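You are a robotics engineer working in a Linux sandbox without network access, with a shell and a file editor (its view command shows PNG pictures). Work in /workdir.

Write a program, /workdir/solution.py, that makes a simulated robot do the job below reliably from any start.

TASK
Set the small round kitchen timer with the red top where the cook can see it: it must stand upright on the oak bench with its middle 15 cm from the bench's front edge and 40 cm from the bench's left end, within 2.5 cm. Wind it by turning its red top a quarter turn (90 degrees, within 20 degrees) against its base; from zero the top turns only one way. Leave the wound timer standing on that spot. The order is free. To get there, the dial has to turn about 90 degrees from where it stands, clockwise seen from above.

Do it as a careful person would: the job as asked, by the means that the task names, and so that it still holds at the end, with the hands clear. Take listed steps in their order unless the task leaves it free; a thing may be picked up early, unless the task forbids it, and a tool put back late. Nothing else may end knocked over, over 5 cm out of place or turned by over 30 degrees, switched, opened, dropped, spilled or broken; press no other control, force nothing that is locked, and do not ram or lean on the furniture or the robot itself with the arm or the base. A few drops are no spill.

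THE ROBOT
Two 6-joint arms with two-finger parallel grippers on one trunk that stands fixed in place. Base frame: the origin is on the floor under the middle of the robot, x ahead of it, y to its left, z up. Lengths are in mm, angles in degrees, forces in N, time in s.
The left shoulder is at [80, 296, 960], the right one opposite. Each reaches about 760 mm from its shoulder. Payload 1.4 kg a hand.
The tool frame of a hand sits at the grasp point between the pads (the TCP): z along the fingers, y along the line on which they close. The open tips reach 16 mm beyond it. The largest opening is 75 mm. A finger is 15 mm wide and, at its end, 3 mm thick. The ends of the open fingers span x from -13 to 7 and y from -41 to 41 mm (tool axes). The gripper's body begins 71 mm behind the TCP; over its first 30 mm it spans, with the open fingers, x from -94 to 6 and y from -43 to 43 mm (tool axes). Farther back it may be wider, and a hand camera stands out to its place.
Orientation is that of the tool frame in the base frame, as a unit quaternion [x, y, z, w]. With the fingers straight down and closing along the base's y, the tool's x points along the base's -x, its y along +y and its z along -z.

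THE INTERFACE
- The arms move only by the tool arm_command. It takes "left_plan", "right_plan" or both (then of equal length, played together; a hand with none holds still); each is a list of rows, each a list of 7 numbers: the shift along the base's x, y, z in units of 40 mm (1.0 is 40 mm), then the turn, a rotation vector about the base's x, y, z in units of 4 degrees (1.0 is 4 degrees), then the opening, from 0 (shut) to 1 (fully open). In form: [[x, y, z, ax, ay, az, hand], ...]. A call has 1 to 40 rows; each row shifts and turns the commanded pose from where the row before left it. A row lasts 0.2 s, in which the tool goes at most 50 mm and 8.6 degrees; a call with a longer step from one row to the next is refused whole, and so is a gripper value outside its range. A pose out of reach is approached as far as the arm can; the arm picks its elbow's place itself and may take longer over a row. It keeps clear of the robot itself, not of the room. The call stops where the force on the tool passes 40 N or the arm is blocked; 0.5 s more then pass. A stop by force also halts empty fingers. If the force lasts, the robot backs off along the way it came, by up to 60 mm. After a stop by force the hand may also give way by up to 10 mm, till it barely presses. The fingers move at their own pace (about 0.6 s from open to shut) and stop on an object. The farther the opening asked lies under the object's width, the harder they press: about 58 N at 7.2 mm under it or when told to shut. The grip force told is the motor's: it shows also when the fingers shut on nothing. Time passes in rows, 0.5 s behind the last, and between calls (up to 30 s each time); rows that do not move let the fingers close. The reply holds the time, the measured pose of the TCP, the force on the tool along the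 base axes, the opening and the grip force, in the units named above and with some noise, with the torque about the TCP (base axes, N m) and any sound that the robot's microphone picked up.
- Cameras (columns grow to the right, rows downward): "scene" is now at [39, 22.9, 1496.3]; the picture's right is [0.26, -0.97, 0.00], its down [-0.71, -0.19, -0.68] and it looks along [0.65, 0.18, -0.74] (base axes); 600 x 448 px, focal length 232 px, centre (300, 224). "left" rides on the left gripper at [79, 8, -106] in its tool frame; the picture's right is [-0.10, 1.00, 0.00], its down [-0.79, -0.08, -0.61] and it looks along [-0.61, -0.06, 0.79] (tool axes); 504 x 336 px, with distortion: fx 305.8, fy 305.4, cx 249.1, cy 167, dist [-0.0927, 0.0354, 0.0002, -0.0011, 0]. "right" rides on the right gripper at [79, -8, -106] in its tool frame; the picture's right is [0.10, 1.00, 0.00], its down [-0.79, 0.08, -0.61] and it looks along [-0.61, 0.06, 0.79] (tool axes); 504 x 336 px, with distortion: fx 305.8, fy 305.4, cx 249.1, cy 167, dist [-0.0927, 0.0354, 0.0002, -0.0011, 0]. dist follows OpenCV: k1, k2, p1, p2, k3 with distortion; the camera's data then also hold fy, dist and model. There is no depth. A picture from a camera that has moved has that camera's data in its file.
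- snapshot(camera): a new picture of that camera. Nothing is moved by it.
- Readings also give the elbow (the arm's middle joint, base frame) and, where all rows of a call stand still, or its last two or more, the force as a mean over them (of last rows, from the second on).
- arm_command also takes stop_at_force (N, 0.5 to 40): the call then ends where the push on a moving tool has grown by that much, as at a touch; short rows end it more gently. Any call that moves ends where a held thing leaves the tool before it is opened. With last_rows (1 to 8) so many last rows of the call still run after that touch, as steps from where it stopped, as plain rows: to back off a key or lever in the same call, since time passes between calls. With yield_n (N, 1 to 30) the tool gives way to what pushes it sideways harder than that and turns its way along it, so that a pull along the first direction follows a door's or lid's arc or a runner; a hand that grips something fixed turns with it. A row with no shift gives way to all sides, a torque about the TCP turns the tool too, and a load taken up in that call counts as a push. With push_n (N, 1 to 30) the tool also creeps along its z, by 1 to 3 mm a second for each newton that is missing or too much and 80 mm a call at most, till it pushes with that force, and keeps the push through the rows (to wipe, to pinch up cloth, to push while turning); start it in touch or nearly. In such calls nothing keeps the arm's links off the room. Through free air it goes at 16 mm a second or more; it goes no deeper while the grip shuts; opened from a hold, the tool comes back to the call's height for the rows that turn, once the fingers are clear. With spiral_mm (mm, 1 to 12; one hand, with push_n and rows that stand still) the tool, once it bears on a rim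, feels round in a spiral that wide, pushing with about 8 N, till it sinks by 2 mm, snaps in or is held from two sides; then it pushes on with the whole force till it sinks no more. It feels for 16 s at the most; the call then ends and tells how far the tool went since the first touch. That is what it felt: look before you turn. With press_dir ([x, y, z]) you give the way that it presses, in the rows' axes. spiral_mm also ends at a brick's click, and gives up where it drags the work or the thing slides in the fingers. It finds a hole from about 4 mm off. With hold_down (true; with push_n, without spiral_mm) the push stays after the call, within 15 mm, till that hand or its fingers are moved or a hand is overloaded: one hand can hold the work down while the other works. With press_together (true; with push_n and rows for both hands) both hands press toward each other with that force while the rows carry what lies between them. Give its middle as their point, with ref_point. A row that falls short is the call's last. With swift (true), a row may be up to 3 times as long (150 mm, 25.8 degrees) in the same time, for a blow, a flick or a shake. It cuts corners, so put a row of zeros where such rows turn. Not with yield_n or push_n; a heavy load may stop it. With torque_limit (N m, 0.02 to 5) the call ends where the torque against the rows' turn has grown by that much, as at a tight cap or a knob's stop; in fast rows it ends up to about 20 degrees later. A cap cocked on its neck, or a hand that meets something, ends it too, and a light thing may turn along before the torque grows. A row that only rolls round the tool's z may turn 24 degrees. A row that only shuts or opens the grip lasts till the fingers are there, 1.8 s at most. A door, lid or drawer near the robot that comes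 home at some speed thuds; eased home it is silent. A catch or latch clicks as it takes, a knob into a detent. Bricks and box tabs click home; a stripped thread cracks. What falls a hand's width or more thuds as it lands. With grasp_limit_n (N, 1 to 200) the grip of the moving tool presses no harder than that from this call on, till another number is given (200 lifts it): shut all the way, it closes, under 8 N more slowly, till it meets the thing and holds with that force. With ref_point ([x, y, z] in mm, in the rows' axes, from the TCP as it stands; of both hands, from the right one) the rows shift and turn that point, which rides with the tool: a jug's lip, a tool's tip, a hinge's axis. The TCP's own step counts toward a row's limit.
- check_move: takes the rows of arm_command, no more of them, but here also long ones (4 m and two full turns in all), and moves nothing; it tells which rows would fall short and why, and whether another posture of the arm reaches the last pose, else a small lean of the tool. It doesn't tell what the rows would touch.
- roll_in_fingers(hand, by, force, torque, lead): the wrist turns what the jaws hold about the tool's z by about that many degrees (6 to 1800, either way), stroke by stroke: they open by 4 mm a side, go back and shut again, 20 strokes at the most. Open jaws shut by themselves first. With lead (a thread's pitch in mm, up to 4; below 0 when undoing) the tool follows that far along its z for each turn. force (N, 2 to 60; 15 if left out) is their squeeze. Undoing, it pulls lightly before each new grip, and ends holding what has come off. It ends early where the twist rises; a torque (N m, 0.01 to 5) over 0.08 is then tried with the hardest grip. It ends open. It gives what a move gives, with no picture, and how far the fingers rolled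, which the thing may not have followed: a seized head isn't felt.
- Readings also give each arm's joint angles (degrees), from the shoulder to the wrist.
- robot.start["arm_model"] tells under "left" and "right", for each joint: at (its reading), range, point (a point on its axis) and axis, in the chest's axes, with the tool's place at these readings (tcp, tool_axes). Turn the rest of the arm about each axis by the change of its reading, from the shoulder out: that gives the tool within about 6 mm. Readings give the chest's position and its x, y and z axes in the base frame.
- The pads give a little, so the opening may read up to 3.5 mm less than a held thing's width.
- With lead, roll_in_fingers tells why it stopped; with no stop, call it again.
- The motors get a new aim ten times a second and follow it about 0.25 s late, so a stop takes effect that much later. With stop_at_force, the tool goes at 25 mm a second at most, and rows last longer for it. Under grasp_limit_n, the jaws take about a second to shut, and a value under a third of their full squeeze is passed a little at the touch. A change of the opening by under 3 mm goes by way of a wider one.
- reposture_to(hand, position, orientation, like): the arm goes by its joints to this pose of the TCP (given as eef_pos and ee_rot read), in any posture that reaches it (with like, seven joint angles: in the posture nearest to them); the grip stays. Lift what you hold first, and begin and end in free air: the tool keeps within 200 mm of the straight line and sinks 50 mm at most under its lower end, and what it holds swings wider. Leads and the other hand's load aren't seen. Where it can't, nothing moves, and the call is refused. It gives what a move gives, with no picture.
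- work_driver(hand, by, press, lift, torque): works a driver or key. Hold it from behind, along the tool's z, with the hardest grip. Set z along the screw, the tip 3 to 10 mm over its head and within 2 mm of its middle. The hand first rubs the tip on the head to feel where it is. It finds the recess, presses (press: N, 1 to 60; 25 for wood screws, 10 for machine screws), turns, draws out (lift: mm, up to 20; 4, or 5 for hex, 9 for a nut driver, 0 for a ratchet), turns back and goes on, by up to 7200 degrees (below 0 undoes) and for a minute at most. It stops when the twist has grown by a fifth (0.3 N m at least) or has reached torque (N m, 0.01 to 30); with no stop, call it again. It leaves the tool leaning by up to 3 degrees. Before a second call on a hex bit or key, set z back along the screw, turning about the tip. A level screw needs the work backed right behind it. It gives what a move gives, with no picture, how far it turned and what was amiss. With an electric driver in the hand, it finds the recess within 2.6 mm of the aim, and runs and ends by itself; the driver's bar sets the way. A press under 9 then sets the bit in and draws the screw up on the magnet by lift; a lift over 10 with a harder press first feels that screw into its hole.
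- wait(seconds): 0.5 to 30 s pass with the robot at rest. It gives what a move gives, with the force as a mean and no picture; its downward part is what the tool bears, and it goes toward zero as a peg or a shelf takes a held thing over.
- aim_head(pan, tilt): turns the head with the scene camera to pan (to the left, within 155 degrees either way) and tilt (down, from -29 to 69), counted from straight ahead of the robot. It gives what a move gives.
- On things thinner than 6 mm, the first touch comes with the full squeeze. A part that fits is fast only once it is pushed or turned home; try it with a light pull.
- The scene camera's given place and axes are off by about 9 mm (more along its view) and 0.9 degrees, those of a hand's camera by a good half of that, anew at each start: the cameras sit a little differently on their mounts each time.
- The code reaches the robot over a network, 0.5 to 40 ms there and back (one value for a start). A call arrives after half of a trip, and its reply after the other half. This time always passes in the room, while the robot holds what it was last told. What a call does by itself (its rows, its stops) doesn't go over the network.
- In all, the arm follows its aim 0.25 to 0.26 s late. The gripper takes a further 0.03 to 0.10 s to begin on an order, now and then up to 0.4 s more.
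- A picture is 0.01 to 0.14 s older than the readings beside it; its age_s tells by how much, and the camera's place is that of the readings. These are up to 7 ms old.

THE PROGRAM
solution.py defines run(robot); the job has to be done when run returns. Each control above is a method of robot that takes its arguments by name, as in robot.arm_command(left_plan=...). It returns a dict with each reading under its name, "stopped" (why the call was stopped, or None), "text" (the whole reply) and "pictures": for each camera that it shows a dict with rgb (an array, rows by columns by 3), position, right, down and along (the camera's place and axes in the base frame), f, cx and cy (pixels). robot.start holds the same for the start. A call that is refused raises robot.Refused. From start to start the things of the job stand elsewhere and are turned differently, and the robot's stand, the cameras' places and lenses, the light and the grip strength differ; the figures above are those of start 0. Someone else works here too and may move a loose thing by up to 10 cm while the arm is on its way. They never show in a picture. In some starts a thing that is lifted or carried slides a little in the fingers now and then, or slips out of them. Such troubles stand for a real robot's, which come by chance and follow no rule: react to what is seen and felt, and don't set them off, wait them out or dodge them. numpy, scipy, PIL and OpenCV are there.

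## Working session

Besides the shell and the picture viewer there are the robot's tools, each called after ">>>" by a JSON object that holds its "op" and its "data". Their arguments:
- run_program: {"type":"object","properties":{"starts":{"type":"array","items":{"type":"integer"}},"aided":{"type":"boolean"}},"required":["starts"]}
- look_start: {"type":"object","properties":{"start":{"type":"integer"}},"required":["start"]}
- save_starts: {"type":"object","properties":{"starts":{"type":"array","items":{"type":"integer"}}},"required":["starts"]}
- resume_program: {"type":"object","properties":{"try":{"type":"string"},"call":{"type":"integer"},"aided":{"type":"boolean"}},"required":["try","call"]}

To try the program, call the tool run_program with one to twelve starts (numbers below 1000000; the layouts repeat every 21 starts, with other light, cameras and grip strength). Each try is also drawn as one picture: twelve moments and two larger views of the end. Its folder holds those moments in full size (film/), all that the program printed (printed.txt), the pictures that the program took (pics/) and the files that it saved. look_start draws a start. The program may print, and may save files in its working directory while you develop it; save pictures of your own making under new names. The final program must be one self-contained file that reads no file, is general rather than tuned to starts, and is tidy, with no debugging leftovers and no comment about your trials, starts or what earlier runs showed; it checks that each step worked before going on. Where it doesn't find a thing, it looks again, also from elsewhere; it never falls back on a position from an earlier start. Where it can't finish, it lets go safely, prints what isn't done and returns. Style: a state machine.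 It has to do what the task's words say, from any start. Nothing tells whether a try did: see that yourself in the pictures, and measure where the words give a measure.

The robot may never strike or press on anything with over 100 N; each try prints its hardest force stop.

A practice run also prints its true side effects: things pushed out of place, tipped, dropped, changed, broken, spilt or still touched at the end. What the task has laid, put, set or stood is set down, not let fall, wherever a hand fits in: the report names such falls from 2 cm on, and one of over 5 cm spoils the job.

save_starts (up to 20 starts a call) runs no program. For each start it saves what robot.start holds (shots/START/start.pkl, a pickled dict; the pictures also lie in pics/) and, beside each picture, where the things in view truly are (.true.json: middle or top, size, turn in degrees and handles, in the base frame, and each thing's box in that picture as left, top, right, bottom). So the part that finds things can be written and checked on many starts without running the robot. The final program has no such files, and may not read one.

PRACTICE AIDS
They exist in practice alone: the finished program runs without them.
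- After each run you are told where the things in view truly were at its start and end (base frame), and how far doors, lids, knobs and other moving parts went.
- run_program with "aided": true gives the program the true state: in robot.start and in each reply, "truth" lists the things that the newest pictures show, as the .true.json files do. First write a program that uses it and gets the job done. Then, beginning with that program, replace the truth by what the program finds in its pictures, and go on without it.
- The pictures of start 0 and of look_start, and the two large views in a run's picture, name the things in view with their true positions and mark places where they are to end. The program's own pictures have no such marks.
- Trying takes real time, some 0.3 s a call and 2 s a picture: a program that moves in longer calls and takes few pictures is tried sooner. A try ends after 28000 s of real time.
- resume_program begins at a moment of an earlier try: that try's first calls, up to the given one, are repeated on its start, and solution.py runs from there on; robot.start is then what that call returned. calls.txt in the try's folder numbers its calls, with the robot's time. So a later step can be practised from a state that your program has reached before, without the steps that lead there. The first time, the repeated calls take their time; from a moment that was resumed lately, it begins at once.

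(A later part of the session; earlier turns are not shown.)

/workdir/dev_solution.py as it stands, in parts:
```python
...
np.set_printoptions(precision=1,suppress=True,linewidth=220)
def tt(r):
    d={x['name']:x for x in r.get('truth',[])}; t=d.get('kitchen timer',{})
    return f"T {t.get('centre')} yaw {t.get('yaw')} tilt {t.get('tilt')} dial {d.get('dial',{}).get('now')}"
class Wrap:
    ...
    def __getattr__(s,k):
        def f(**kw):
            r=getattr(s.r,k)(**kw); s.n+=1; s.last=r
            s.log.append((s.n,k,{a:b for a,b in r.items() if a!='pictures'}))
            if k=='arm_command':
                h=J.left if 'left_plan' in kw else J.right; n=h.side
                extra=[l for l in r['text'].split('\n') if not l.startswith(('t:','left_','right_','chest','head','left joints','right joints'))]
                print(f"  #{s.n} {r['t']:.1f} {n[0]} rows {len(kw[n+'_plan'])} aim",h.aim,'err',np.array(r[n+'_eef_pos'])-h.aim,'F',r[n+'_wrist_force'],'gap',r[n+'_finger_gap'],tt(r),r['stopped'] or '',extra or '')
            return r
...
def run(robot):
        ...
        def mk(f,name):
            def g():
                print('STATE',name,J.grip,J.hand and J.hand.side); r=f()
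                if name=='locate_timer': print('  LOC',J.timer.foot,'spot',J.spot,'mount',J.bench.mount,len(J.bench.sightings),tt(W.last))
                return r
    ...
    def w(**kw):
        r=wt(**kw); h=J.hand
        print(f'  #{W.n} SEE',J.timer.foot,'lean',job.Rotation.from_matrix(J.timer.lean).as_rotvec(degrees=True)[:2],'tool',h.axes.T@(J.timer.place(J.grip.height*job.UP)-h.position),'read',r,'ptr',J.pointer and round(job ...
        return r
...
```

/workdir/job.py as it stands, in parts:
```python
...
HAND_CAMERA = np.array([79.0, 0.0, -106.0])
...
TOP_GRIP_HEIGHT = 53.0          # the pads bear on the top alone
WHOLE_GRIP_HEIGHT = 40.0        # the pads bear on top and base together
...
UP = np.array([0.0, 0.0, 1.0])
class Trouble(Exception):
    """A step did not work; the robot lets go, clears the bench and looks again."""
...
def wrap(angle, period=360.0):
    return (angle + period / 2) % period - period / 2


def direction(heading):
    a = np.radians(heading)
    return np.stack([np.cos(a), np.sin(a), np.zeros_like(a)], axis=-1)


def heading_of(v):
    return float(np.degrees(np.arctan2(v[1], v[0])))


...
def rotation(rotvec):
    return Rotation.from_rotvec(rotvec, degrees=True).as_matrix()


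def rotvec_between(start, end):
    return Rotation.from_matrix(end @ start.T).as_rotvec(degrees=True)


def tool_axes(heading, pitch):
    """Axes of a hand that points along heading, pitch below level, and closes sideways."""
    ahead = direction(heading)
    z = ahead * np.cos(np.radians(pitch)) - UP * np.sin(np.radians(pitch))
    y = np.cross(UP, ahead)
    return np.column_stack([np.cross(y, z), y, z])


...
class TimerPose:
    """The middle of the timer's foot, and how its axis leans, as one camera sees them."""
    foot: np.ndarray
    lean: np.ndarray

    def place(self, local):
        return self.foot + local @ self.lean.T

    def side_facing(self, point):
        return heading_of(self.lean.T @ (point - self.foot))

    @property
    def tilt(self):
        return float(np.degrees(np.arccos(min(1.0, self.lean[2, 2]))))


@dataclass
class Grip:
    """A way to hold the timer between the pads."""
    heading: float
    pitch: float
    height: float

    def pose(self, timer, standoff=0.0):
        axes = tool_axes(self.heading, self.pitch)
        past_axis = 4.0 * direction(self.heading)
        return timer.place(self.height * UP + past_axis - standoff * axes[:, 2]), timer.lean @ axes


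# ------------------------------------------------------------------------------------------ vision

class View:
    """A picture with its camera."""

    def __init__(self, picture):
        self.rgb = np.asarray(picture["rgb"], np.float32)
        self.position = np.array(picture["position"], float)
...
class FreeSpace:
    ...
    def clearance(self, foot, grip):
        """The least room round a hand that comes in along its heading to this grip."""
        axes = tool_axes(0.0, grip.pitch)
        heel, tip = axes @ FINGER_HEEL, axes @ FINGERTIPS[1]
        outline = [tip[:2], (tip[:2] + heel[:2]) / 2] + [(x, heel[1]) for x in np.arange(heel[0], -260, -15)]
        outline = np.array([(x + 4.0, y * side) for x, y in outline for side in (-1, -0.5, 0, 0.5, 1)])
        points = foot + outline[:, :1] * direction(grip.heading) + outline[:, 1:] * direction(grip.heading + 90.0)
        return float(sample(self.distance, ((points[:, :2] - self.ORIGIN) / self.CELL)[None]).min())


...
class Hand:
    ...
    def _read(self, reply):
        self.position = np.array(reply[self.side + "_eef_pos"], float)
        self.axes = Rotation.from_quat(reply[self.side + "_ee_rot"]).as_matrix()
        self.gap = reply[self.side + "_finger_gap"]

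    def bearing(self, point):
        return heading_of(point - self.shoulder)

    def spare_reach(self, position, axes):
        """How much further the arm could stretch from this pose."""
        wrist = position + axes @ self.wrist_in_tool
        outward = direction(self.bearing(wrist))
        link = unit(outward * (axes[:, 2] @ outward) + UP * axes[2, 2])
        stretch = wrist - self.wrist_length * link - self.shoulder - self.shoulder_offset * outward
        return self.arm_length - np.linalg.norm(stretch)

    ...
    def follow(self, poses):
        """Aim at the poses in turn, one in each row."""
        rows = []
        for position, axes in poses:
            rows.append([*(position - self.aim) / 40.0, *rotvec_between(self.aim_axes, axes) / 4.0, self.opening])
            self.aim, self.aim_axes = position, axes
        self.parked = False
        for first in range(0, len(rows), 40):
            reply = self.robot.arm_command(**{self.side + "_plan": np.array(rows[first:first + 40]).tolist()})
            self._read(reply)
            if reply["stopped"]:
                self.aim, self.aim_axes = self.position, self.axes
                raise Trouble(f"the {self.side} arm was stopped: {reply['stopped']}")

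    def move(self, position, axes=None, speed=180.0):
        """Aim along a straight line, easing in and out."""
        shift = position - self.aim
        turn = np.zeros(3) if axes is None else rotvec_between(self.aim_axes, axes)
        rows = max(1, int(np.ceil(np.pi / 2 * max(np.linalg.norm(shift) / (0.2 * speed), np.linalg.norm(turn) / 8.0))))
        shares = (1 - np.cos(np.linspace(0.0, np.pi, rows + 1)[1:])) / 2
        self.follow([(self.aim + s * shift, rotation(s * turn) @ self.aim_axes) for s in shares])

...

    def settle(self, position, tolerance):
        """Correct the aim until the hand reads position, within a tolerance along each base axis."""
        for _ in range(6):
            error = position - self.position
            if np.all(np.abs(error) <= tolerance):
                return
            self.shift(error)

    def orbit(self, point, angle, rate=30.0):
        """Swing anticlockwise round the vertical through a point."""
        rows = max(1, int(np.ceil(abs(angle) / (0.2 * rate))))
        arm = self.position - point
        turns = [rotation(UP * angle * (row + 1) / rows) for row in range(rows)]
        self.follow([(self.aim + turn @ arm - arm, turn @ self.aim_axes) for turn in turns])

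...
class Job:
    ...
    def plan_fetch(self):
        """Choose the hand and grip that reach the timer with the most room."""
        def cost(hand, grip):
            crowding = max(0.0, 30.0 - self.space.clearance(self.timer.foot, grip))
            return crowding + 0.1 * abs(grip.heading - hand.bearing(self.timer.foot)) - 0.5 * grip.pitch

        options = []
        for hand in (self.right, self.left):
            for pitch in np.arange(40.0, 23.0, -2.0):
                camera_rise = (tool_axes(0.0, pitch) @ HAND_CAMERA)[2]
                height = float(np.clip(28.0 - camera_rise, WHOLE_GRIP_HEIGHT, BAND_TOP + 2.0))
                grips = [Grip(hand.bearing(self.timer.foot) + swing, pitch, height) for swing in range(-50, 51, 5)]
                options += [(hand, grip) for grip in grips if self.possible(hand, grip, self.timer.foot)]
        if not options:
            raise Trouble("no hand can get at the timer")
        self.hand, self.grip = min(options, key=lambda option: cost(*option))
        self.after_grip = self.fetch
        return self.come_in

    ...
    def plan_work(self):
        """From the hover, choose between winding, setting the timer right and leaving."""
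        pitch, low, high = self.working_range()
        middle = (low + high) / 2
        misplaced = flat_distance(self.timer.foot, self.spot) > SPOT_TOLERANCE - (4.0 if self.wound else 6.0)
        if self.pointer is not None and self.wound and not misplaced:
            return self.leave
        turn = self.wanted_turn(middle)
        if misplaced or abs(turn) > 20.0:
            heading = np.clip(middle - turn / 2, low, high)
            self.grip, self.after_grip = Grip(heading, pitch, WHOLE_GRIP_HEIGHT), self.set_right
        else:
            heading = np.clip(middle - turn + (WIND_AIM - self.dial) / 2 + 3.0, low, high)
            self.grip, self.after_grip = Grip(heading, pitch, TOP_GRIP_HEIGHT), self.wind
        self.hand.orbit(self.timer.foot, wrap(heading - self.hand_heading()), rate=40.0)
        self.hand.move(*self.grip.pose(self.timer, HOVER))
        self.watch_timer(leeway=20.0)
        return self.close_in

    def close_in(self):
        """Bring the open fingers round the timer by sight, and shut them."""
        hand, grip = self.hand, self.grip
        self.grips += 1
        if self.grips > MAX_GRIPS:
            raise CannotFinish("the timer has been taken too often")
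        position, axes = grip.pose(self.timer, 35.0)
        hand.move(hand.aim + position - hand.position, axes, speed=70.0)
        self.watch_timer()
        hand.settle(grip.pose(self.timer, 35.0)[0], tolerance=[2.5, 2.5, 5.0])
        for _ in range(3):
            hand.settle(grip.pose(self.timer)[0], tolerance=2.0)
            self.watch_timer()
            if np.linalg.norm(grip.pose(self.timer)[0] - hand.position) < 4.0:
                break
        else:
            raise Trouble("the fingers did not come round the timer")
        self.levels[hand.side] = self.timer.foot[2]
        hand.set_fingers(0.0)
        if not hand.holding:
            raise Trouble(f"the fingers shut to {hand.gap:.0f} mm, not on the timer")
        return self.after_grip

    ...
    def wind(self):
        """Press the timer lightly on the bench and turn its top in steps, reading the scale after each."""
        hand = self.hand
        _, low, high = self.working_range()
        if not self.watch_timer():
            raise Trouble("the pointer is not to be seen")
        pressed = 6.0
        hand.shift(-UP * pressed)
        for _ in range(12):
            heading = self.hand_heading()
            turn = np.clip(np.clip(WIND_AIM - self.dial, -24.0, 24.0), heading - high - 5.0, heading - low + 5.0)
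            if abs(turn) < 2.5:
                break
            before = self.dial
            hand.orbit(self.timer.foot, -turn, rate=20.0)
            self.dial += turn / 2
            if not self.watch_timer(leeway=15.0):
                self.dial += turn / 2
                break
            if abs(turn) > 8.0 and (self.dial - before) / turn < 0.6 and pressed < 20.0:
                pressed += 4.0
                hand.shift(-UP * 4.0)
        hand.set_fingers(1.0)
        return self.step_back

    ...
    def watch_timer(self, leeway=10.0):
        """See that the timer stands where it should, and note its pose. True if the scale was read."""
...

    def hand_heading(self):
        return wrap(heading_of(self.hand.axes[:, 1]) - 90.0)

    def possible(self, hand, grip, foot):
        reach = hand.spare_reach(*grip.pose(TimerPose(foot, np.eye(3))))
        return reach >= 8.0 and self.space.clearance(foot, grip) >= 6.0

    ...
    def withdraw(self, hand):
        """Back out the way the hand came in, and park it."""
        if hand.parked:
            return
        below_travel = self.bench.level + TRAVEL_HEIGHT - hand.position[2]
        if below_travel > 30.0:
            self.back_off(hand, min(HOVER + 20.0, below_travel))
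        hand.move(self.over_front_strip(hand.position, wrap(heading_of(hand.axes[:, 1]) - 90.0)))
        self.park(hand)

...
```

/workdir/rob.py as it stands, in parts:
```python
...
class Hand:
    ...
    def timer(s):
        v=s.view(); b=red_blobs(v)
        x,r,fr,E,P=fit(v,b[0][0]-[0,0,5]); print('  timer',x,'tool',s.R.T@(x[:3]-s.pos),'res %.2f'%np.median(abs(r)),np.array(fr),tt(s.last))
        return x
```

View /workdir/pics/d.png

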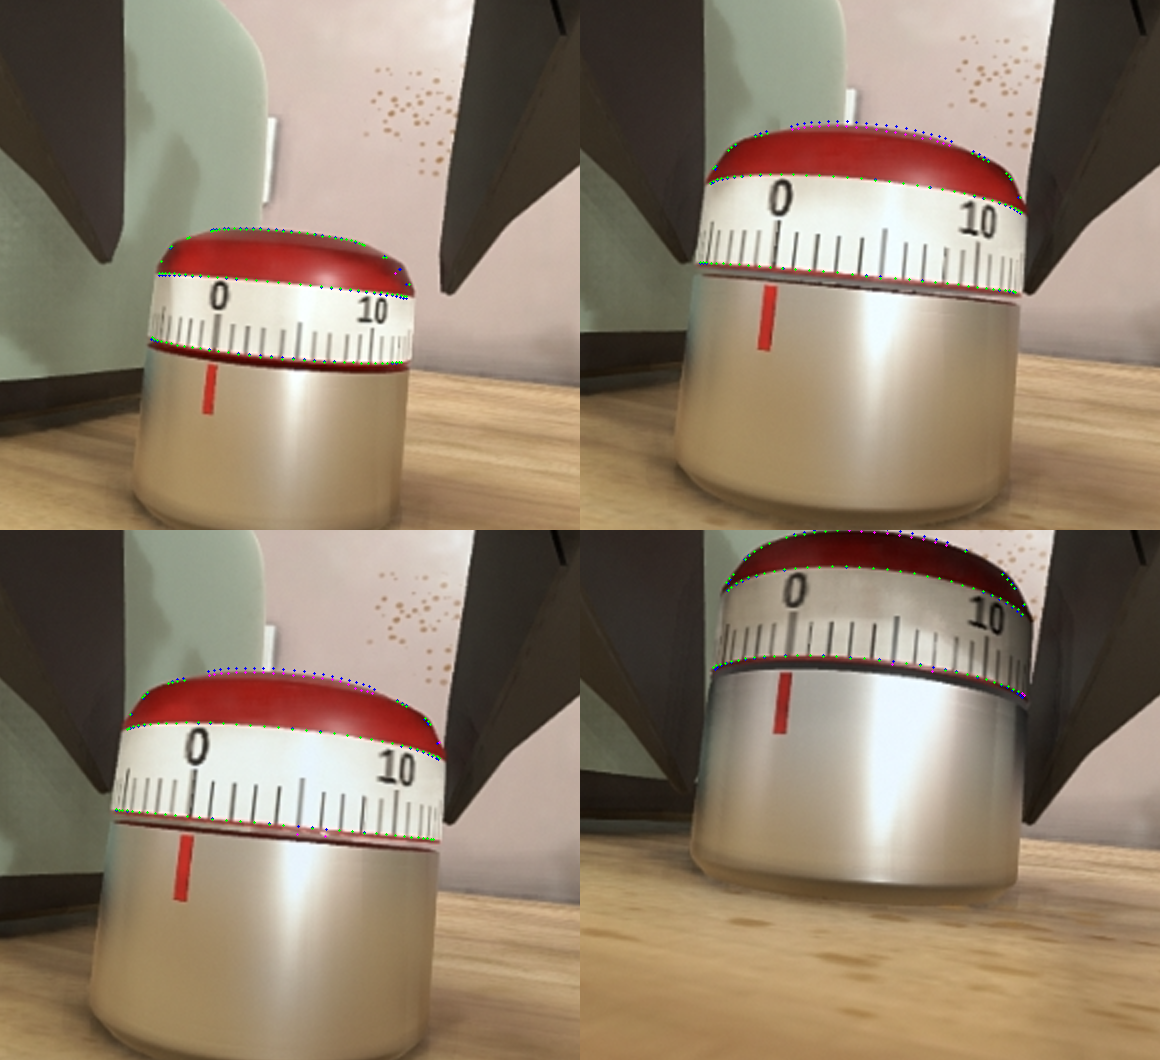

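```bash
cd /workdir && python3 - <<'E'
s=open('job.py').read()
def rep(a,b,n=1):
    global s
    assert s.count(a)==n,(a,s.count(a)); s=s.replace(a,b)
rep('''    height: float

    def pose(self, timer, standoff=0.0):
        axes = tool_axes(self.heading, self.pitch)
        past_axis = 4.0 * direction(self.heading)
        return timer.place(self.height * UP + past_axis - standoff * axes[:, 2]), timer.lean @ axes
''','''    height: float
    past_axis: float = 3.0

    def pose(self, timer, standoff=0.0):
        axes = tool_axes(self.heading, self.pitch)
        between_pads = self.height * UP + self.past_axis * direction(self.heading)
        return timer.place(between_pads - standoff * axes[:, 2]), timer.lean @ axes


def reaching_grip(heading, pitch):
    """A flat hand reaches further, but must grip high to keep its camera off the bench."""
    camera_rise = (tool_axes(0.0, pitch) @ HAND_CAMERA)[2]
    height = float(np.clip(28.0 - camera_rise, WHOLE_GRIP_HEIGHT, TOP_GRIP_HEIGHT + 1.0))
    return Grip(heading, pitch, height, past_axis=float(np.interp(pitch, (24.0, 36.0), (-7.0, 2.0))))
''')
rep('''(x + 4.0, y * side)''','''(x + grip.past_axis, y * side)''')
rep('''            self._read(reply)
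            if reply["stopped"]:
                self.aim, self.aim_axes = self.position, self.axes
                raise''','''            self._read(reply)
            if reply["stopped"] or "out of reach" in reply["text"]:
                self.aim, self.aim_axes = self.position, self.axes
            if reply["stopped"]:
                raise''')
rep('''        """Aim along a straight line, easing in and out."""
        shift = position - self.aim
        turn = np.zeros(3) if axes is None else rotvec_between(self.aim_axes, axes)
''','''        """Aim along a straight line, easing in and out, and no further than the arm can stretch."""
        axes = self.aim_axes if axes is None else axes
        beyond_reach = max(0.0, 3.0 - self.spare_reach(position, axes))
        shift = position - beyond_reach * direction(self.bearing(position)) - self.aim
        turn = rotvec_between(self.aim_axes, axes)
''')
a=s.index('    def settle('); b=s.index('    def orbit(')
s=s[:a]+'''    def offset_to(self, position):
        """How far position lies ahead of the hand, to its left and above it."""
        return (position - self.position) @ rotation(UP * self.heading)

    def settle(self, position, tolerance):
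        """Correct the aim until the hand reads position, within tolerances ahead, sideways and upward."""
        for _ in range(4):
            error = self.offset_to(position)
            if np.all(np.abs(error) <= tolerance):
                return
            error[np.abs(error) < 0.6 * np.asarray(tolerance)] = 0.0
            self.shift(rotation(UP * self.heading) @ error, speed=45.0)

'''+s[b:]
rep('''    def bearing(self, point):''','''    @property
    def heading(self):
        return wrap(heading_of(self.axes[:, 1]) - 90.0)

    def bearing(self, point):''')
rep('''    def hand_heading(self):
        return wrap(heading_of(self.hand.axes[:, 1]) - 90.0)

''','')
rep('wrap(heading - self.hand_heading())','wrap(heading - self.hand.heading)')
rep('heading = self.hand_heading()','heading = hand.heading')
rep('wrap(heading_of(hand.axes[:, 1]) - 90.0)','hand.heading')
a=s.index('        def cost(hand, grip):'); b=s.index('        self.after_grip = self.fetch')
s=s[:a]+'''        foot = self.timer.foot

        def cost(hand, grip):
            crowding = max(0.0, 30.0 - self.space.clearance(foot, grip))
            stretch = max(0.0, 25.0 - hand.spare_reach(*grip.pose(self.timer)))
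            return crowding + stretch + 0.1 * abs(grip.heading - hand.bearing(foot)) - 0.5 * grip.pitch

        options = [(hand, reaching_grip(hand.bearing(foot) + swing, pitch))
                   for hand in (self.right, self.left) for pitch in range(40, 21, -2) for swing in range(-50, 51, 5)]
        options = [(hand, grip) for hand, grip in options if self.possible(hand, grip, foot, spare_reach=0.0)]
        if not options:
            raise Trouble("no hand can get at the timer")
        self.hand, self.grip = min(options, key=lambda option: cost(*option))
'''+s[b:]
rep('''    def possible(self, hand, grip, foot):
        reach = hand.spare_reach(*grip.pose(TimerPose(foot, np.eye(3))))
        return reach >= 8.0 and''','''    def possible(self, hand, grip, foot, spare_reach=20.0):
        reach = hand.spare_reach(*grip.pose(TimerPose(foot, np.eye(3))))
        return reach >= spare_reach and''')
a=s.index('        hand.settle(grip.pose(self.timer, 35.0)[0], tol'); b=s.index('        self.levels[hand.side] =')
s=s[:a]+'''        hand.settle(grip.pose(self.timer, 35.0)[0], tolerance=(8.0, 2.5, 6.0))
        tolerance = np.array([4.0, 2.5, 3.0 if self.after_grip == self.wind else 5.0])
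        for _ in range(3):
            hand.settle(grip.pose(self.timer)[0], tolerance)
            self.watch_timer()
            if np.all(np.abs(hand.offset_to(grip.pose(self.timer)[0])) < tolerance + 2.0):
                break
        else:
            raise Trouble("the fingers did not come round the timer")
'''+s[b:]
open('job.py','w').write(s)
d=open('dev_solution.py').read()
d=d.replace("extra=[l for l in r['text'].split('\\n') if not l.startswith(('t:','left_','right_','chest','head','left joints','right joints'))]","extra=[l[:200] for l in r['text'].split('\\n') if not l.startswith(('t:','left_','right_','chest','head','left joints','right joints'))]")
d=d.replace("print('STATE',name,J.grip,J.hand and J.hand.side)","print('STATE',name,J.grip and np.array(list(vars(J.grip).values())),J.hand and J.hand.side)")
d=d.replace("'tool',h.axes.T@(J.timer.place(J.grip.height*job.UP)-h.position)","'off',h.offset_to(J.grip.pose(J.timer)[0])")
d=d.replace('''    return f"T {t.get('centre')} yaw {t.get('yaw')} tilt {t.get('tilt')} dial {d.get('dial',{}).get('now')}"''','''    global LAST
    s=f"T {t.get('centre')} yaw {t.get('yaw')} tilt {t.get('tilt')} dial {d.get('dial',{}).get('now')}".replace('.0','')
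    if s==LAST: return ''
    LAST=s; return s''').replace("def tt(r):","LAST=None\ndef tt(r):")
open('dev_solution.py','w').write(d)
E
cp dev_solution.py solution.py
```

```text
(no output)
```

>>> {"op": "run_program", "data": {"starts": [0], "aided": true}}

```text
start 0: the program ran to its end; ended at 347 s after 343 calls; force stops 0; side effects: none; picture: runs/008_start0/film.png
truly, at the start (base frame, mm): kitchen timer middle [646.0, -139.0, 921.0], turned -91.0 degrees; oak bench middle [720.0, -370.0, 887.0], turned -90.0 degrees; dial middle [646.0, -139.0, 952.0], turned to 0.0 degrees (shut 0.0, open 355.0); top drawer middle [567.0, -350.0, 779.0], slid to 0.0 (shut 0.0, open 475.0); second drawer middle [567.0, -350.0, 635.0], slid to 0.0 (shut 0.0, open 475.0); bench cupboard door middle [369.0, 237.0, 510.0], turned to 0.0 degrees (shut 0.0, open 108.0); kettle switch middle [673.0, 303.0, 942.0], turned to 0.0 degrees (shut 0.0, open 14.0); toaster browning dial middle [652.0, 50.0, 942.0], turned to 100.0 degrees (shut 0.0, open 250.0)
truly, at the end (base frame, mm): kitchen timer middle [495.0, 125.0, 921.0], turned -108.0 degrees; oak bench middle [720.0, -370.0, 887.0], turned -90.0 degrees; dial middle [495.0, 125.0, 952.0], turned to 90.2 degrees (shut 0.0, open 355.0)
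truly, parts that move: dial turns from 0 (shut) to 355 (open) degrees: 0 at the start, 0 to 92.2 on the way, 90.2 at the end; top drawer slides from 0 (shut) to 475 (open) mm: 0 at the start, 0 to 0 on the way, 0 at the end; second drawer slides from 0 (shut) to 475 (open) mm: 0 at the start, 0 to 0 on the way, 0 at the end; bench cupboard door turns from 0 (shut) to 108 (open) degrees: 0 at the start, 0 to 0 on the way, 0 at the end; kettle switch turns from 0 (shut) to 14 (open) degrees: 0 at the start, 0 to 0 on the way, 0 at the end; toaster browning dial turns from 0 (shut) to 250 (open) degrees: 100 at the start, 100 to 100 on the way, 100 at the end; pepper mill head turns from 0 (shut) to 360 (open) degrees: -0 at the start, -0 to -0 on the way, -0 at the end; kitchen scale tare button slides from 0 (shut) to 2 (open) mm: -0 at the start, -0 to -0 on the way, -0 at the end
```

```bash
cd /workdir && cut -c1-190 runs/008_start0/log.txt | grep -v ' rows ' | head -130
```

```text
STATE clear_view None None
STATE survey_bench None None
STATE locate_timer None None
The timer stands 323 mm from its spot and is wound by 0 degrees.
  LOC [ 649.1 -138.3  900. ] spot [493.1 144.4 900. ] mount [ 5.7  3.6  2.3 -0.3  0.2  0.4] 10 
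STATE plan_fetch None None
STATE come_in [15.4 40.  40.   2. ] right
  #21 SEE [ 650.5 -132.7  907.7] lean [0.7 0.2] off [109.7   5.9 -87.1] read False ptr None dial 0.0 
come_in: the timer is 49 mm from where it was
STATE recover [15.4 40.  40.   2. ] right
STATE locate_timer [15.4 40.  40.   2. ] right
The timer stands 307 mm from its spot and is wound by 0 degrees.
  LOC [702. -81. 900.] spot [493.1 144.4 900. ] mount [ 5.7  3.6  2.3 -0.3  0.2  0.4] 10 
STATE plan_fetch [15.4 40.  40.   2. ] right
STATE come_in [18.8 30.  43.4 -2.5] right
  #31 SEE [703.8 -74.3 909.8] lean [0.6 0.1] off [136.9   9.4 -69.1] read False ptr None dial 0.0 
  #33 SEE [702.3 -77.6 909.6] lean [0.4 0.5] off [ 58.2   1.  -40.3] read True ptr 178 dial -0.7 
STATE close_in [18.8 30.  43.4 -2.5] right
  #35 SEE [703.7 -77.7 909.5] lean [0.5 0.3] off [ 33.1  -1.7 -17.5] read True ptr 178 dial -2.7 
  #37 SEE [702.7 -80.2 910.1] lean [ 0.8 -0.5] off [-3.9 -3.5 -0.7] read True ptr 178 dial -1.6 
STATE fetch [18.8 30.  43.4 -2.5] right
  #44 SEE [487.5 140.  925.9] lean [-0.8  2.4] off [-4.   1.4 -0.5] read True ptr -154 dial -1.1 
STATE leave [18.8 30.  43.4 -2.5] right
STATE locate_timer [18.8 30.  43.4 -2.5] right
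The timer stands 10 mm from its spot and is wound by -1 degrees.
  LOC [490.3 145.9 910.1] spot [487.3 135.9 910.1] mount [ 5.6  4.   0.8 -0.3  0.2  0.4] 10 
STATE plan_visit [18.8 30.  43.4 -2.5] right
STATE come_in [-21.  55.  40.   3.] left
  #60 SEE [495.5 144.5 893.6] lean [0.4 2.7] off [  74.5   -0.7 -106.4] read False ptr -154 dial -1.1 
  #62 SEE [497.3 146.  895.8] lean [0.5 2.8] off [ 43.3   2.1 -56.7] read True ptr -156 dial 1.9 
STATE plan_work [-21.  55.  40.   3.] left
  #65 SEE [497.  149.4 895.4] lean [0.9 3.3] off [ 38.1   4.2 -60.9] read True ptr -157 dial 1.1 
STATE close_in [ 1.4 55.  40.   3. ] left
  #67 SEE [498.7 152.  896.5] lean [0.8 3.3] off [ 19.8   3.5 -34.1] read True ptr -156 dial 2.2 
  #70 SEE [500.6 152.2 897.7] lean [0.7 3.2] off [ 3.2 -0.5  1.7] read True ptr -156 dial 2.2 
STATE set_right [ 1.4 55.  40.   3. ] left
  #74 SEE [484.6 134.8 905.1] lean [3.1 3.5] off [2.4 0.9 2.5] read True ptr 159 dial 3.6 
STATE step_back [ 1.4 55.  40.   3. ] left
  #83 SEE [498.1 128.1 898.1] lean [0.  2.2] off [ 39.9   1.6 -53.6] read True ptr 159 dial 1.3 
STATE plan_work [ 1.4 55.  40.   3. ] left
  #86 SEE [494.9 133.8 896.2] lean [0.7 3.9] off [ 38.5   5.7 -61.6] read True ptr 157 dial -0.6 
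STATE close_in [27.4 55.  53.   3. ] left
  #88 SEE [496.5 135.9 896. ] lean [0.5 4.3] off [ 23.5   4.8 -33. ] read True ptr 158 dial -0.2 
  #92 SEE [498.6 135.9 897.9] lean [0.3 4. ] off [0.9 0.3 2. ] read True ptr 157 dial -0.5 
STATE wind [27.4 55.  53.   3. ] left
  #94 SEE [499.1 135.7 898.2] lean [0.3 3.9] off [ 0.5 -0.1  4.5] read True ptr 156 dial -1.1 
  #97 SEE [506.2 126.4 898.1] lean [1.1 2.4] off [0.1 1.  4.6] read True ptr 134 dial 1.3 
  #100 SEE [508.  118.  897.9] lean [0.8 1.1] off [-0.5  1.5  4.2] read True ptr 107 dial -1.9 
  #103 SEE [510.2 120.7 899.9] lean [ 2.2 -1.6] off [-2.1  1.9  4.9] read True ptr 85 dial -1.2 
  #106 SEE [512.5 115.8 902.3] lean [ 1.3 -5.1] off [-3.3  1.1  4.9] read True ptr 60 dial -1.2 
  #109 SEE [512.4 112.9 903.5] lean [ 0.2 -6.3] off [-4.   0.7  4.9] read True ptr 48 dial -1.3 
STATE step_back [27.4 55.  53.   3. ] left
  #112 SEE [502.9 109.9 902.8] lean [-0.8  1.5] off [ 53.5   5.5 -29.4] read True ptr 57 dial -1.0 
STATE plan_work [27.4 55.  53.   3. ] left
  #115 SEE [501.9 108.2 901.6] lean [-0.7  1.7] off [ 43.8  -4.6 -59.8] read True ptr 56 dial -1.4 
STATE close_in [-72.  55.  40.   3.] left
  #117 SEE [503.5 110.3 901.3] lean [-0.5  1.8] off [ 17.3   1.8 -34.1] read True ptr 56 dial -1.8 
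  #120 SEE [505.4 111.  901.4] lean [-0.7  1.6] off [-0.7  0.6 -1. ] read True ptr 56 dial -1.6 
STATE set_right [-72.  55.  40.   3.] left
  #124 SEE [485.8 134.1 908.7] lean [-5.5  5.3] off [-1.7 -3.6 -4.3] read True ptr 152 dial -6.7 
STATE step_back [-72.  55.  40.   3.] left
  #134 SEE [487.6 133.2 896.3] lean [0.5 4.3] off [ 29.9  -5.3 -57.8] read True ptr 160 dial -0.7 
STATE plan_work [-72.  55.  40.   3.] left
  #137 SEE [486.5 133.7 895.9] lean [0.7 4.1] off [ 34.9   1.  -61.3] read True ptr 160 dial -1.0 
STATE close_in [29.9 55.  53.   3. ] left
  #139 SEE [488.8 135.8 897. ] lean [0.5 4.2] off [ 24.4   5.7 -33.2] read True ptr 160 dial -1.0 
  #145 SEE [490.5 133.5 899.7] lean [0.2 4. ] off [ 1.3 -4.1  6.3] read True ptr 160 dial -0.8 
  #149 SEE [489.4 133.9 898.3] lean [0.3 4.2] off [-1.7  0.7 -2.1] read True ptr 160 dial -0.9 
STATE wind [29.9 55.  53.   3. ] left
  #151 SEE [489.5 133.7 898.4] lean [0.4 4.3] off [-2.1  0.4 -2.1] read True ptr 160 dial -0.9 
  #154 SEE [498.8 128.  898.2] lean [1.4 2.3] off [-2.4  1.5 -1.8] read True ptr 141 dial 4.0 
  #157 SEE [502.1 123.2 898.1] lean [2.3 1. ] off [-3.2  2.  -1.8] read True ptr 132 dial 19.0 
  #159 SEE [502.5 120.7 900.1] lean [ 3.1 -1.7] off [-3.9  1.9 -1.6] read True ptr 132 dial 43.2 
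  #161 SEE [501.3 120.6 902.2] lean [ 3.3 -4.1] off [-5.8  1.9 -1.4] read True ptr 134 dial 70.2 T [497, 116, 924] yaw -134 tilt 7 dial 69.4
  #163 SEE [500.4 119.8 903.8] lean [ 2.4 -5.5] off [-6.1  1.3 -1.3] read True ptr 135 dial 85.1 
STATE step_back [29.9 55.  53.   3. ] left
  #166 SEE [490.5 117.5 902.1] lean [-0.9  1.6] off [ 37.6   6.8 -44.9] read True ptr 141 dial 82.1 
STATE plan_work [29.9 55.  53.   3. ] left
  #169 SEE [492.7 122.2 897.1] lean [0.4 2.4] off [ 38.1   5.5 -60.2] read True ptr 140 dial 80.4 
STATE close_in [-29.8  55.   40.    3. ] left
  #171 SEE [493.6 123.  897.5] lean [0.5 2.5] off [ 21.1   2.  -36.2] read True ptr 140 dial 80.3 
  #175 SEE [494.5 121.7 898.6] lean [0.4 2.4] off [ 0.9 -0.8  5.8] read True ptr 139 dial 79.8 
STATE set_right [-29.8  55.   40.    3. ] left
  #181 SEE [485.6 137.3 903.1] lean [1.3 8.8] off [ 3.1 -1.6  1.8] read True ptr 159 dial 79.7 
STATE step_back [-29.8  55.   40.    3. ] left
  #193 SEE [493.8 132.3 896.2] lean [0.7 3.1] off [ 33.8  -4.8 -54.2] read True ptr 159 dial 79.1 
STATE plan_work [-29.8  55.   40.    3. ] left
  #196 SEE [492.7 132.9 895.6] lean [0.8 3. ] off [ 35.1  -0.4 -60.5] read True ptr 160 dial 79.3 
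STATE close_in [-10.6  55.   53.    3. ] left
  #198 SEE [495.1 135.3 895.4] lean [0.8 3.1] off [ 22.    3.6 -34.6] read True ptr 160 dial 78.9 T [495, 130, 921] yaw -108 tilt 0 dial 79.4
  #202 SEE [497.3 135.7 897.8] lean [0.7 3.1] off [3.8 0.5 3.6] read True ptr 160 dial 78.8 
STATE wind [-10.6  55.   53.    3. ] left
  #204 SEE [497.6 134.5 897.8] lean [0.6 3.1] off [ 3.  -0.6  3.1] read True ptr 159 dial 78.7 
  #207 SEE [498.9 128.7 897.9] lean [0.3 2.4] off [ 3.  -0.1  2.8] read True ptr 145 dial 78.7 
  #210 SEE [499.6 125.4 898.8] lean [0.1 1.6] off [2.1 0.5 3.3] read True ptr 131 dial 78.9 
  #213 SEE [499.8 120.7 899.6] lean [-0.2  0.7] off [1.7 0.8 3.4] read True ptr 117 dial 79.0 
  #216 SEE [498.8 116.1 900.9] lean [-0.9 -0. ] off [1.  1.1 3.7] read True ptr 102 dial 78.6 
  #219 SEE [497.4 112.  901.9] lean [-1.7 -0.4] off [0.4 1.2 3.4] read True ptr 89 dial 78.8 
STATE step_back [-10.6  55.   53.    3. ] left
  #222 SEE [492.3 107.8 903.4] lean [-1.   1.6] off [ 53.7  -5.1 -37. ] read True ptr 89 dial 78.5 
STATE plan_work [-10.6  55.   53.    3. ] left
  #225 SEE [492.3 107.5 899.6] lean [-0.3  2. ] off [ 41.1  -4.6 -59.8] read True ptr 88 dial 77.6 
STATE close_in [-56.  55.  40.   3.] left
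  #227 SEE [493.7 108.9 898.9] lean [0. 2.] off [ 19.6   2.8 -37.7] read True ptr 88 dial 77.7 
  #230 SEE [495.9 110.3 900.1] lean [-0.2  1.8] off [-0.7  0.8  2. ] read True ptr 87 dial 77.7 
STATE set_right [-56.  55.  40.   3.] left
  #234 SEE [485.3 133.9 906.3] lean [-4.3  6.9] off [ 1.6 -4.  -1.7] read True ptr 154 dial 74.0 
STATE step_back [-56.  55.  40.   3.] left
  #244 SEE [492.9 133.3 895.6] lean [0.9 3.8] off [ 31.9  -6.2 -54.9] read True ptr 159 dial 76.7 
STATE plan_work [-56.  55.  40.   3.] left
  #247 SEE [492.3 131.3 893.9] lean [0.7 3.4] off [ 35.5  -4.3 -62.7] read True ptr 159 dial 76.7 
STATE close_in [-9.5 55.  53.   3. ] left
  #249 SEE [494.5 131.6 896.5] lean [0.8 3.1] off [ 19.9   1.7 -32.4] read True ptr 159 dial 76.5 
  #252 SEE [497.2 133.9 897.9] lean [0.7 3.2] off [3.  2.4 3.1] read True ptr 159 dial 76.7 
STATE wind [-9.5 55.  53.   3. ] left
  #254 SEE [497.  130.9 897.8] lean [0.4 3.2] off [ 3.2 -0.8  3.1] read True ptr 159 dial 76.5 
  #257 SEE [500.9 125.5 897.8] lean [0.5 2.5] off [3.5 0.  3.1] read True ptr 143 dial 76.5 
  #260 SEE [501.1 118.9 898.5] lean [0.4 1.6] off [2.9 0.7 3.2] read True ptr 126 dial 76.7 T [498, 115, 921] yaw -141 tilt 0 dial 77.2
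  #263 SEE [501.4 112.7 899.6] lean [0.1 0.4] off [2.4 1.1 3.2] read True ptr 110 dial 76.6 
  #266 SEE [501.8 107.4 901.3] lean [-0.6 -0.8] off [1.7 1.5 3.5] read True ptr 94 dial 76.6 
  #269 SEE [501.7 106.1 902.1] lean [-0.9 -1.5] off [1.1 1.6 3.8] read True ptr 89 dial 76.7 
STATE step_back [-9.5 55.  53.   3. ] left
  #272 SEE [495.7 100.7 903.5] lean [-1.   1.7] off [ 60.1  -1.5 -30.9] read True ptr 88 dial 76.4 
STATE plan_work [-9.5 55.  53.   3. ] left
  #275 SEE [496.9 100.1 900.1] lean [-0.5  1.8] off [ 45.4  -1.  -63. ] read True ptr 87 dial 75.6 
STATE close_in [-56.3  55.   40.    3. ] left
  #277 SEE [497.3 103.1 899.6] lean [0.  1.9] off [ 15.2  -1.  -33.7] read True ptr 87 dial 75.6 
  #279 SEE [498.4 103.9 897. ] lean [-0.   2.2] off [-0.6  1.1 -0.7] read True ptr 87 dial 75.4 
STATE set_right [-56.3  55.   40.    3. ] left
  #283 SEE [488.7 135.5 906.6] lean [-3.8  6.3] off [ 2.7 -3.8  0.1] read True ptr 156 dial 73.0 
```

```bash
cd /workdir && cut -c1-190 runs/008_start0/log.txt | sed -n '/#88 SEE/,/#112 SEE/p;/#145 SEE/,/#166 SEE/p'; cut -c1-190 runs/008_start0/log.txt | tail -42; ls runs/008_start0/pics | grep left.png | tr '\n' ' '
```

```text
  #88 SEE [496.5 135.9 896. ] lean [0.5 4.3] off [ 23.5   4.8 -33. ] read True ptr 158 dial -0.2 
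  #89 113.2 l rows 2 aim [488.3 129.5 977.7] err [-1.7 -1.4  3.4] F [-3.2, 1.2, -0.1] gap 75.0   
  #90 115.1 l rows 7 aim [504.8 138.1 945.2] err [-1.7 -1.   7. ] F [-0.7, 0.2, 1.8] gap 75.0   
  #91 115.9 l rows 1 aim [504.8 138.1 941.7] err [-0.4 -1.8  6.9] F [-0.8, -1.1, 1.3] gap 75.0   
  #92 SEE [498.6 135.9 897.9] lean [0.3 4. ] off [0.9 0.3 2. ] read True ptr 157 dial -0.5 
  #93 117.4 l rows 3 aim [504.8 138.1 941.7] err [ 0.1 -1.5  4.7] F [-2.5, 0.5, 1.5] gap 60.6 T [499, 127, 921] yaw -109 tilt 0 dial 0.8  
STATE wind [27.4 55.  53.   3. ] left
  #94 SEE [499.1 135.7 898.2] lean [0.3 3.9] off [ 0.5 -0.1  4.5] read True ptr 156 dial -1.1 
  #95 118.4 l rows 1 aim [504.8 138.1 935.7] err [-0.2 -2.  10.3] F [-1.8, 1.1, 4.4] gap 60.6   
  #96 120.1 l rows 6 aim [504.5 135.8 935.7] err [  6.6 -10.   10.7] F [7.7, -6.0, 5.2] gap 60.6 T [504, 118, 922] yaw -133 tilt 1 dial 0.8  
  #97 SEE [506.2 126.4 898.1] lean [1.1 2.4] off [0.1 1.  4.6] read True ptr 134 dial 1.3 
  #98 121.0 l rows 1 aim [504.5 135.8 931.7] err [  6.7 -10.1  14.2] F [4.5, -2.3, 5.8] gap 60.6 T [504, 118, 922] yaw -133 tilt 1 dial 0.5  
  #99 122.8 l rows 6 aim [503.8 133.9 931.7] err [  7.8 -16.8  15. ] F [3.9, -4.3, 4.7] gap 60.6 T [504, 111, 922] yaw -158 tilt 2 dial 0.5  
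  #100 SEE [508.  118.  897.9] lean [0.8 1.1] off [-0.5  1.5  4.2] read True ptr 107 dial -1.9 
  #101 123.7 l rows 1 aim [503.8 133.9 927.7] err [  8.  -16.9  18.8] F [6.2, -3.7, 7.3] gap 60.5 T [504, 111, 922] yaw -158 tilt 1 dial 0.4  
  #102 125.4 l rows 6 aim [503.1 132.4 927.7] err [  8.5 -15.2  20.4] F [-6.0, -0.5, 1.0] gap 60.5 T [506, 115, 923] yaw 178 tilt 4 dial 0.4  
  #103 SEE [510.2 120.7 899.9] lean [ 2.2 -1.6] off [-2.1  1.9  4.9] read True ptr 85 dial -1.2 
  #104 126.3 l rows 1 aim [503.1 132.4 923.7] err [  8.5 -15.1  24.4] F [-2.5, -1.1, 3.7] gap 60.5   
  #105 128.0 l rows 6 aim [501.6 132.1 923.7] err [  9.  -19.6  26.8] F [-4.5, -1.3, 2.5] gap 60.5 T [508, 112, 924] yaw 153 tilt 7 dial 0.3  
  #106 SEE [512.5 115.8 902.3] lean [ 1.3 -5.1] off [-3.3  1.1  4.9] read True ptr 60 dial -1.2 
  #107 128.9 l rows 1 aim [501.6 132.1 919.7] err [  9.  -19.6  30.7] F [0.0, -1.7, 6.8] gap 60.5   
  #108 130.1 l rows 3 aim [501.  132.6 919.7] err [  8.2 -22.5  31.9] F [-5.0, -1.6, 3.6] gap 60.5 T [508, 110, 925] yaw 142 tilt 8 dial 0.3  
  #109 SEE [512.4 112.9 903.5] lean [ 0.2 -6.3] off [-4.   0.7  4.9] read True ptr 48 dial -1.3 
  #110 131.5 l rows 3 aim [501.  132.6 919.7] err [ 2.3 -4.6  7.8] F [0.9, 0.2, 0.7] gap 74.7 T [508, 110, 921] yaw 143 tilt 0 dial -0  
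STATE step_back [27.4 55.  53.   3. ] left
  #111 133.5 l rows 7 aim [493.3 165.2 992. ] err [-0.9 -1.4 -6.9] F [-5.1, -0.7, -3.9] gap 74.7 T [504, 113, 921] yaw 150 tilt 0 dial -0  
  #112 SEE [502.9 109.9 902.8] lean [-0.8  1.5] off [ 53.5   5.5 -29.4] read True ptr 57 dial -1.0 
  #145 SEE [490.5 133.5 899.7] lean [0.2 4. ] off [ 1.3 -4.1  6.3] read True ptr 160 dial -0.8 
  #146 166.2 l rows 2 aim [496.3 134.6 954.9] err [1.4 1.1 2.2] F [-5.6, 2.8, -1.5] gap 75.1   
  #147 167.0 l rows 1 aim [496.3 134.6 950.2] err [1.7 0.3 5.4] F [-0.8, 0.6, 1.5] gap 75.1   
  #148 167.7 l rows 1 aim [496.3 134.6 947. ] err [1.4 0.7 6.1] F [-0.3, -0.1, 1.4] gap 75.1   
  #149 SEE [489.4 133.9 898.3] lean [0.3 4.2] off [-1.7  0.7 -2.1] read True ptr 160 dial -0.9 
  #150 169.2 l rows 3 aim [496.3 134.6 947. ] err [1.8 0.9 6.1] F [-0.4, 1.7, 1.6] gap 60.5   
STATE wind [29.9 55.  53.   3. ] left
  #151 SEE [489.5 133.7 898.4] lean [0.4 4.3] off [-2.1  0.4 -2.1] read True ptr 160 dial -0.9 
  #152 170.1 l rows 1 aim [496.3 134.6 941. ] err [ 1.8  1.  11.9] F [5.8, -3.6, 8.5] gap 60.5 T [491, 127, 921] yaw -107 tilt 0 dial 0.3  
  #153 171.8 l rows 6 aim [496.3 130.9 941. ] err [ 9.8 -4.  11.9] F [7.4, -5.1, 4.6] gap 60.5 T [497, 120, 922] yaw -126 tilt 1 dial 4.2  
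  #154 SEE [498.8 128.  898.2] lean [1.4 2.3] off [-2.4  1.5 -1.8] read True ptr 141 dial 4.0 
  #155 172.7 l rows 1 aim [496.3 130.9 937. ] err [ 9.9 -4.1 15.4] F [5.2, -2.5, 5.1] gap 60.5 T [497, 120, 922] yaw -126 tilt 1 dial 4  
  #156 174.5 l rows 6 aim [495.2 128.  937. ] err [12.9 -8.2 15.9] F [-0.1, -0.8, 1.6] gap 60.5 T [499, 116, 922] yaw -135 tilt 2 dial 19.5  
  #157 SEE [502.1 123.2 898.1] lean [2.3 1. ] off [-3.2  2.  -1.8] read True ptr 132 dial 19.0 
  #158 176.3 l rows 6 aim [493.3 125.9 937. ] err [ 11.9 -10.6  17.8] F [-1.2, -1.4, 2.3] gap 60.5 T [498, 115, 923] yaw -135 tilt 5 dial 43.3  
  #159 SEE [502.5 120.7 900.1] lean [ 3.1 -1.7] off [-3.9  1.9 -1.6] read True ptr 132 dial 43.2 
  #160 178.2 l rows 6 aim [490.9 125.2 937. ] err [  9.7 -12.2  19.6] F [-5.7, 0.1, 1.0] gap 60.5 T [497, 116, 924] yaw -134 tilt 7 dial 69.3  
  #161 SEE [501.3 120.6 902.2] lean [ 3.3 -4.1] off [-5.8  1.9 -1.4] read True ptr 134 dial 70.2 T [497, 116, 924] yaw -134 tilt 7 dial 69.4
  #162 179.7 l rows 4 aim [489.  125.7 937. ] err [  8.6 -12.9  21.1] F [-1.7, -2.1, 2.7] gap 60.5 T [497, 117, 925] yaw -133 tilt 8 dial 84.9  
  #163 SEE [500.4 119.8 903.8] lean [ 2.4 -5.5] off [-6.1  1.3 -1.3] read True ptr 135 dial 85.1 
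  #164 181.2 l rows 3 aim [489.  125.7 937. ] err [ 3.5 -4.6  6.3] F [-0.9, -0.3, 0.6] gap 75.0 T [495, 117, 921] yaw -134 tilt 0 dial 82.7  
STATE step_back [29.9 55.  53.   3. ] left
  #165 183.1 l rows 7 aim [ 482.8  158.3 1007.8] err [-1.  -2.5 -7.9] F [0.5, -0.9, -1.4] gap 75.0 T [492, 120, 921] yaw -128 tilt 0 dial 81.1  
  #166 SEE [490.5 117.5 902.1] lean [-0.9  1.6] off [ 37.6   6.8 -44.9] read True ptr 141 dial 82.1 
  #312 314.1 l rows 4 aim [500.  128.4 924.5] err [ -0.9 -15.7  26.4] F [-7.0, -0.3, 4.0] gap 60.5 T [495, 111, 922] yaw -155 tilt 3 dial 92.2  
  #313 SEE [498.1 113.6 901.3] lean [-0.1 -1. ] off [-0.2  1.2  3.4] read True ptr 113 dial 92.1 
  #314 315.6 l rows 3 aim [500.  128.4 924.5] err [ 0.9 -4.8  7.4] F [-1.5, -0.2, 0.8] gap 74.6 T [494, 111, 921] yaw -156 tilt 0 dial 92  
STATE step_back [-8.6 55.  53.   3. ] left
  #315 317.5 l rows 7 aim [488.8 160.3 996.3] err [-0.7 -0.9 -7.7] F [0.3, -0.8, -2.7] gap 74.6 T [494, 111, 921] yaw -156 tilt 0 dial 91.8  
  #316 SEE [492.3 108.9 902.2] lean [-0.8  1.7] off [ 50.5  -6.8 -33.5] read True ptr 113 dial 92.0 
STATE plan_work [-8.6 55.  53.   3. ] left
  #317 319.0 l rows 4 aim [465.4 152.3 996.3] err [-1.3  0.8 -2.8] F [9.2, -1.2, 4.2] gap 74.6 T [494, 111, 921] yaw -156 tilt 0 dial 91.6  
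  #318 319.8 l rows 1 aim [ 468.6  136.1 1000. ] err [-3.6  2.6 -4.3] F [-1.1, 0.8, -0.6] gap 74.6   
  #319 SEE [492.6 108.7 898. ] lean [0.1 2.1] off [ 44.8  -1.1 -57.8] read True ptr 111 dial 91.0 
STATE close_in [-44.2  55.   40.    3. ] left
  #320 321.4 l rows 5 aim [486.5 117.9 971.4] err [-4.   3.2  0.6] F [-7.6, 3.1, -3.3] gap 74.6 T [494, 111, 921] yaw -156 tilt 0 dial 91.4  
  #321 SEE [494.1 110.7 898.6] lean [0.3 2.3] off [ 19.9   1.5 -33.5] read True ptr 111 dial 91.0 
  #322 323.5 l rows 7 aim [500.7 104.1 937.9] err [-1.1  1.7  3.7] F [-4.1, 1.8, -0.5] gap 74.6 T [494, 111, 921] yaw -156 tilt 0 dial 91.2  
  #323 SEE [496.3 112.4 899.2] lean [0.1 2.2] off [-2.8  3.4 -2.5] read True ptr 111 dial 90.6 
  #324 325.0 l rows 3 aim [500.7 104.1 937.9] err [-0.4  1.3  3.5] F [1.3, 0.0, 3.0] gap 60.1 T [491, 108, 921] yaw -157 tilt 0 dial 91.3  
STATE set_right [-44.2  55.   40.    3. ] left
  #325 326.0 l rows 2 aim [500.5 105.4 957.4] err [ -6.1   2.5 -10.3] F [-5.3, 1.9, -3.5] gap 60.1 T [484, 110, 926] yaw -157 tilt 2 dial 91.3  
  #326 326.7 l rows 1 aim [500.5 105.4 962.4] err [-5.2  1.7 -9.3] F [-3.5, 0.8, -3.2] gap 60.1 T [485, 110, 933] yaw -157 tilt 2 dial 91.3  
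  #327 329.3 l rows 10 aim [500.5 132.9 962.4] err [ -5.3   1.4 -11.8] F [-3.2, 2.9, -4.5] gap 60.1 T [484, 129, 931] yaw -109 tilt 2 dial 91.3  
  #328 SEE [485.5 133.3 908.9] lean [-0.7  4. ] off [-4.9 -2.3 -1.9] read True ptr 158 dial 93.1 
  #329 330.2 l rows 1 aim [507.5 134.  962.4] err [-6.2 -0.1 -5. ] F [-5.0, 2.7, -3.7] gap 60.1 T [490, 126, 938] yaw -109 tilt 2 dial 91.3  
  #330 331.3 l rows 3 aim [507.5 134.  947.7] err [-6.  -0.2 -0.2] F [-4.0, 1.8, -0.3] gap 60.1 T [490, 126, 929] yaw -109 tilt 2 dial 91.3  
  #331 332.0 l rows 1 aim [507.5 134.  943.7] err [-6.4  0.1 -1.4] F [0.8, -0.7, 0.8] gap 60.1 T [490, 127, 923] yaw -109 tilt 2 dial 91.3  
  #332 332.8 l rows 1 aim [507.5 134.  939.7] err [-5.5 -0.7  1.1] F [2.2, -1.8, 4.2] gap 60.1 T [491, 126, 922] yaw -109 tilt 2 dial 91.3  
  #333 333.5 l rows 1 aim [507.5 134.  935.7] err [-5.  -0.5  4.8] F [0.5, -0.4, 4.7] gap 60.1 T [491, 126, 922] yaw -109 tilt 2 dial 91.4  
  #334 334.3 l rows 1 aim [507.5 134.  931.7] err [-1.8 -0.6  8.9] F [2.1, -2.5, 6.1] gap 60.1 T [495, 126, 922] yaw -109 tilt 2 dial 91.6  
  #335 335.0 l rows 1 aim [507.5 134.  935.7] err [-1.8 -0.7  5.1] F [-1.2, 0.1, 2.0] gap 60.1   
  #336 336.4 l rows 3 aim [507.5 134.  935.7] err [-1.4 -0.9  3.8] F [1.2, -1.5, 1.2] gap 75.1 T [495, 125, 921] yaw -108 tilt 0 dial 91.2  
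STATE step_back [-44.2  55.   40.    3. ] left
  #337 338.3 l rows 7 aim [ 467.4  132.  1003.8] err [ 0.3  0.6 -8.2] F [0.2, 0.9, -3.2] gap 75.1 T [495, 125, 921] yaw -108 tilt 0 dial 91  
  #338 SEE [493.6 129.4 895.9] lean [0.7 3.3] off [ 29.9  -7.7 -60. ] read True ptr 159 dial 90.9 
STATE plan_work [-44.2  55.   40.    3. ] left
STATE leave [-44.2  55.   40.    3. ] left
  #339 339.8 l rows 4 aim [ 443.8  131.8 1039.1] err [ 0.8 -0.8 -5.5] F [-2.3, 1.1, -3.7] gap 75.1 T [495, 125, 921] yaw -108 tilt 0 dial 90.9  
  #340 340.5 l rows 1 aim [ 444.6  131.  1040.1] err [ 0.6 -0.1 -4.4] F [-0.6, 0.2, -2.8] gap 75.1 T [495, 125, 921] yaw -108 tilt 0 dial 90.8  
  #341 345.2 l rows 21 aim [ 190.   525.1 1050.1] err [-0.9 -3.2 -0.5] F [-1.1, -2.8, -2.0] gap 75.1 T [495, 125, 921] yaw -108 tilt 0 dial 90.4  
STATE locate_timer [-44.2  55.   40.    3. ] left
The timer stands 14 mm from its spot and is wound by 91 degrees.
Done.
  LOC [492.5 126.9 904.7] spot [490.4 140.5 904.7] mount [ 5.6  3.8  1.6 -0.3  0.2  0.4] 10 T [495, 125, 921] yaw -108 tilt 0 dial 90.2
shifts {'left': [array([-2.5, -1.1,  2. ])], 'right': [array([-6.9,  0.3,  5. ])]} [-2.6 -1.3  2.3] [-6.8  0.2  5.2] {'right': np.float64(910.1383601408902), 'left': np.float64(899.198875372
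000_left.png 068_left.png 072_left.png 074_left.png 077_left.png 080_left.png 083_left.png 088_left.png 099_left.png 102_left.png 104_left.png 109_left.png 111_left.png 115_left.png 118_left.png 121_left.png 125_left.png 128_left.png 131_left.png 135_left.png 137_left.png 140_left.png 145_left.png 156_left.png 159_left.png 161_left.png 168_left.png 172_left.png 174_left.png 177_left.png 181_left.png 183_left.png 185_left.png 187_left.png 190_left.png 194_left.png 196_left.png 200_left.png 207_left.png 220_left.png 223_left.png 225_left.png 229_left.png 231_left.png 234_left.png 238_left.png 241_left.png 244_left.png 247_left.png 250_left.png 254_left.png 256_left.png 259_left.png 263_left.png 274_left.png 277_left.png 279_left.png 283_left.png 285_left.png 288_left.png 291_left.png 294_left.png 297_left.png 301_left.png 304_left.png 307_left.png 309_left.png 311_left.png 316_left.png 325_left.png 328_left.png 330_left.png 332_left.png 335_left.png 338_left.png 341_left.png 344_left.png 347_left.png 350_left.png 353_left.png 356_left.png 358_left.png 363_left.png 373_left.png 
```

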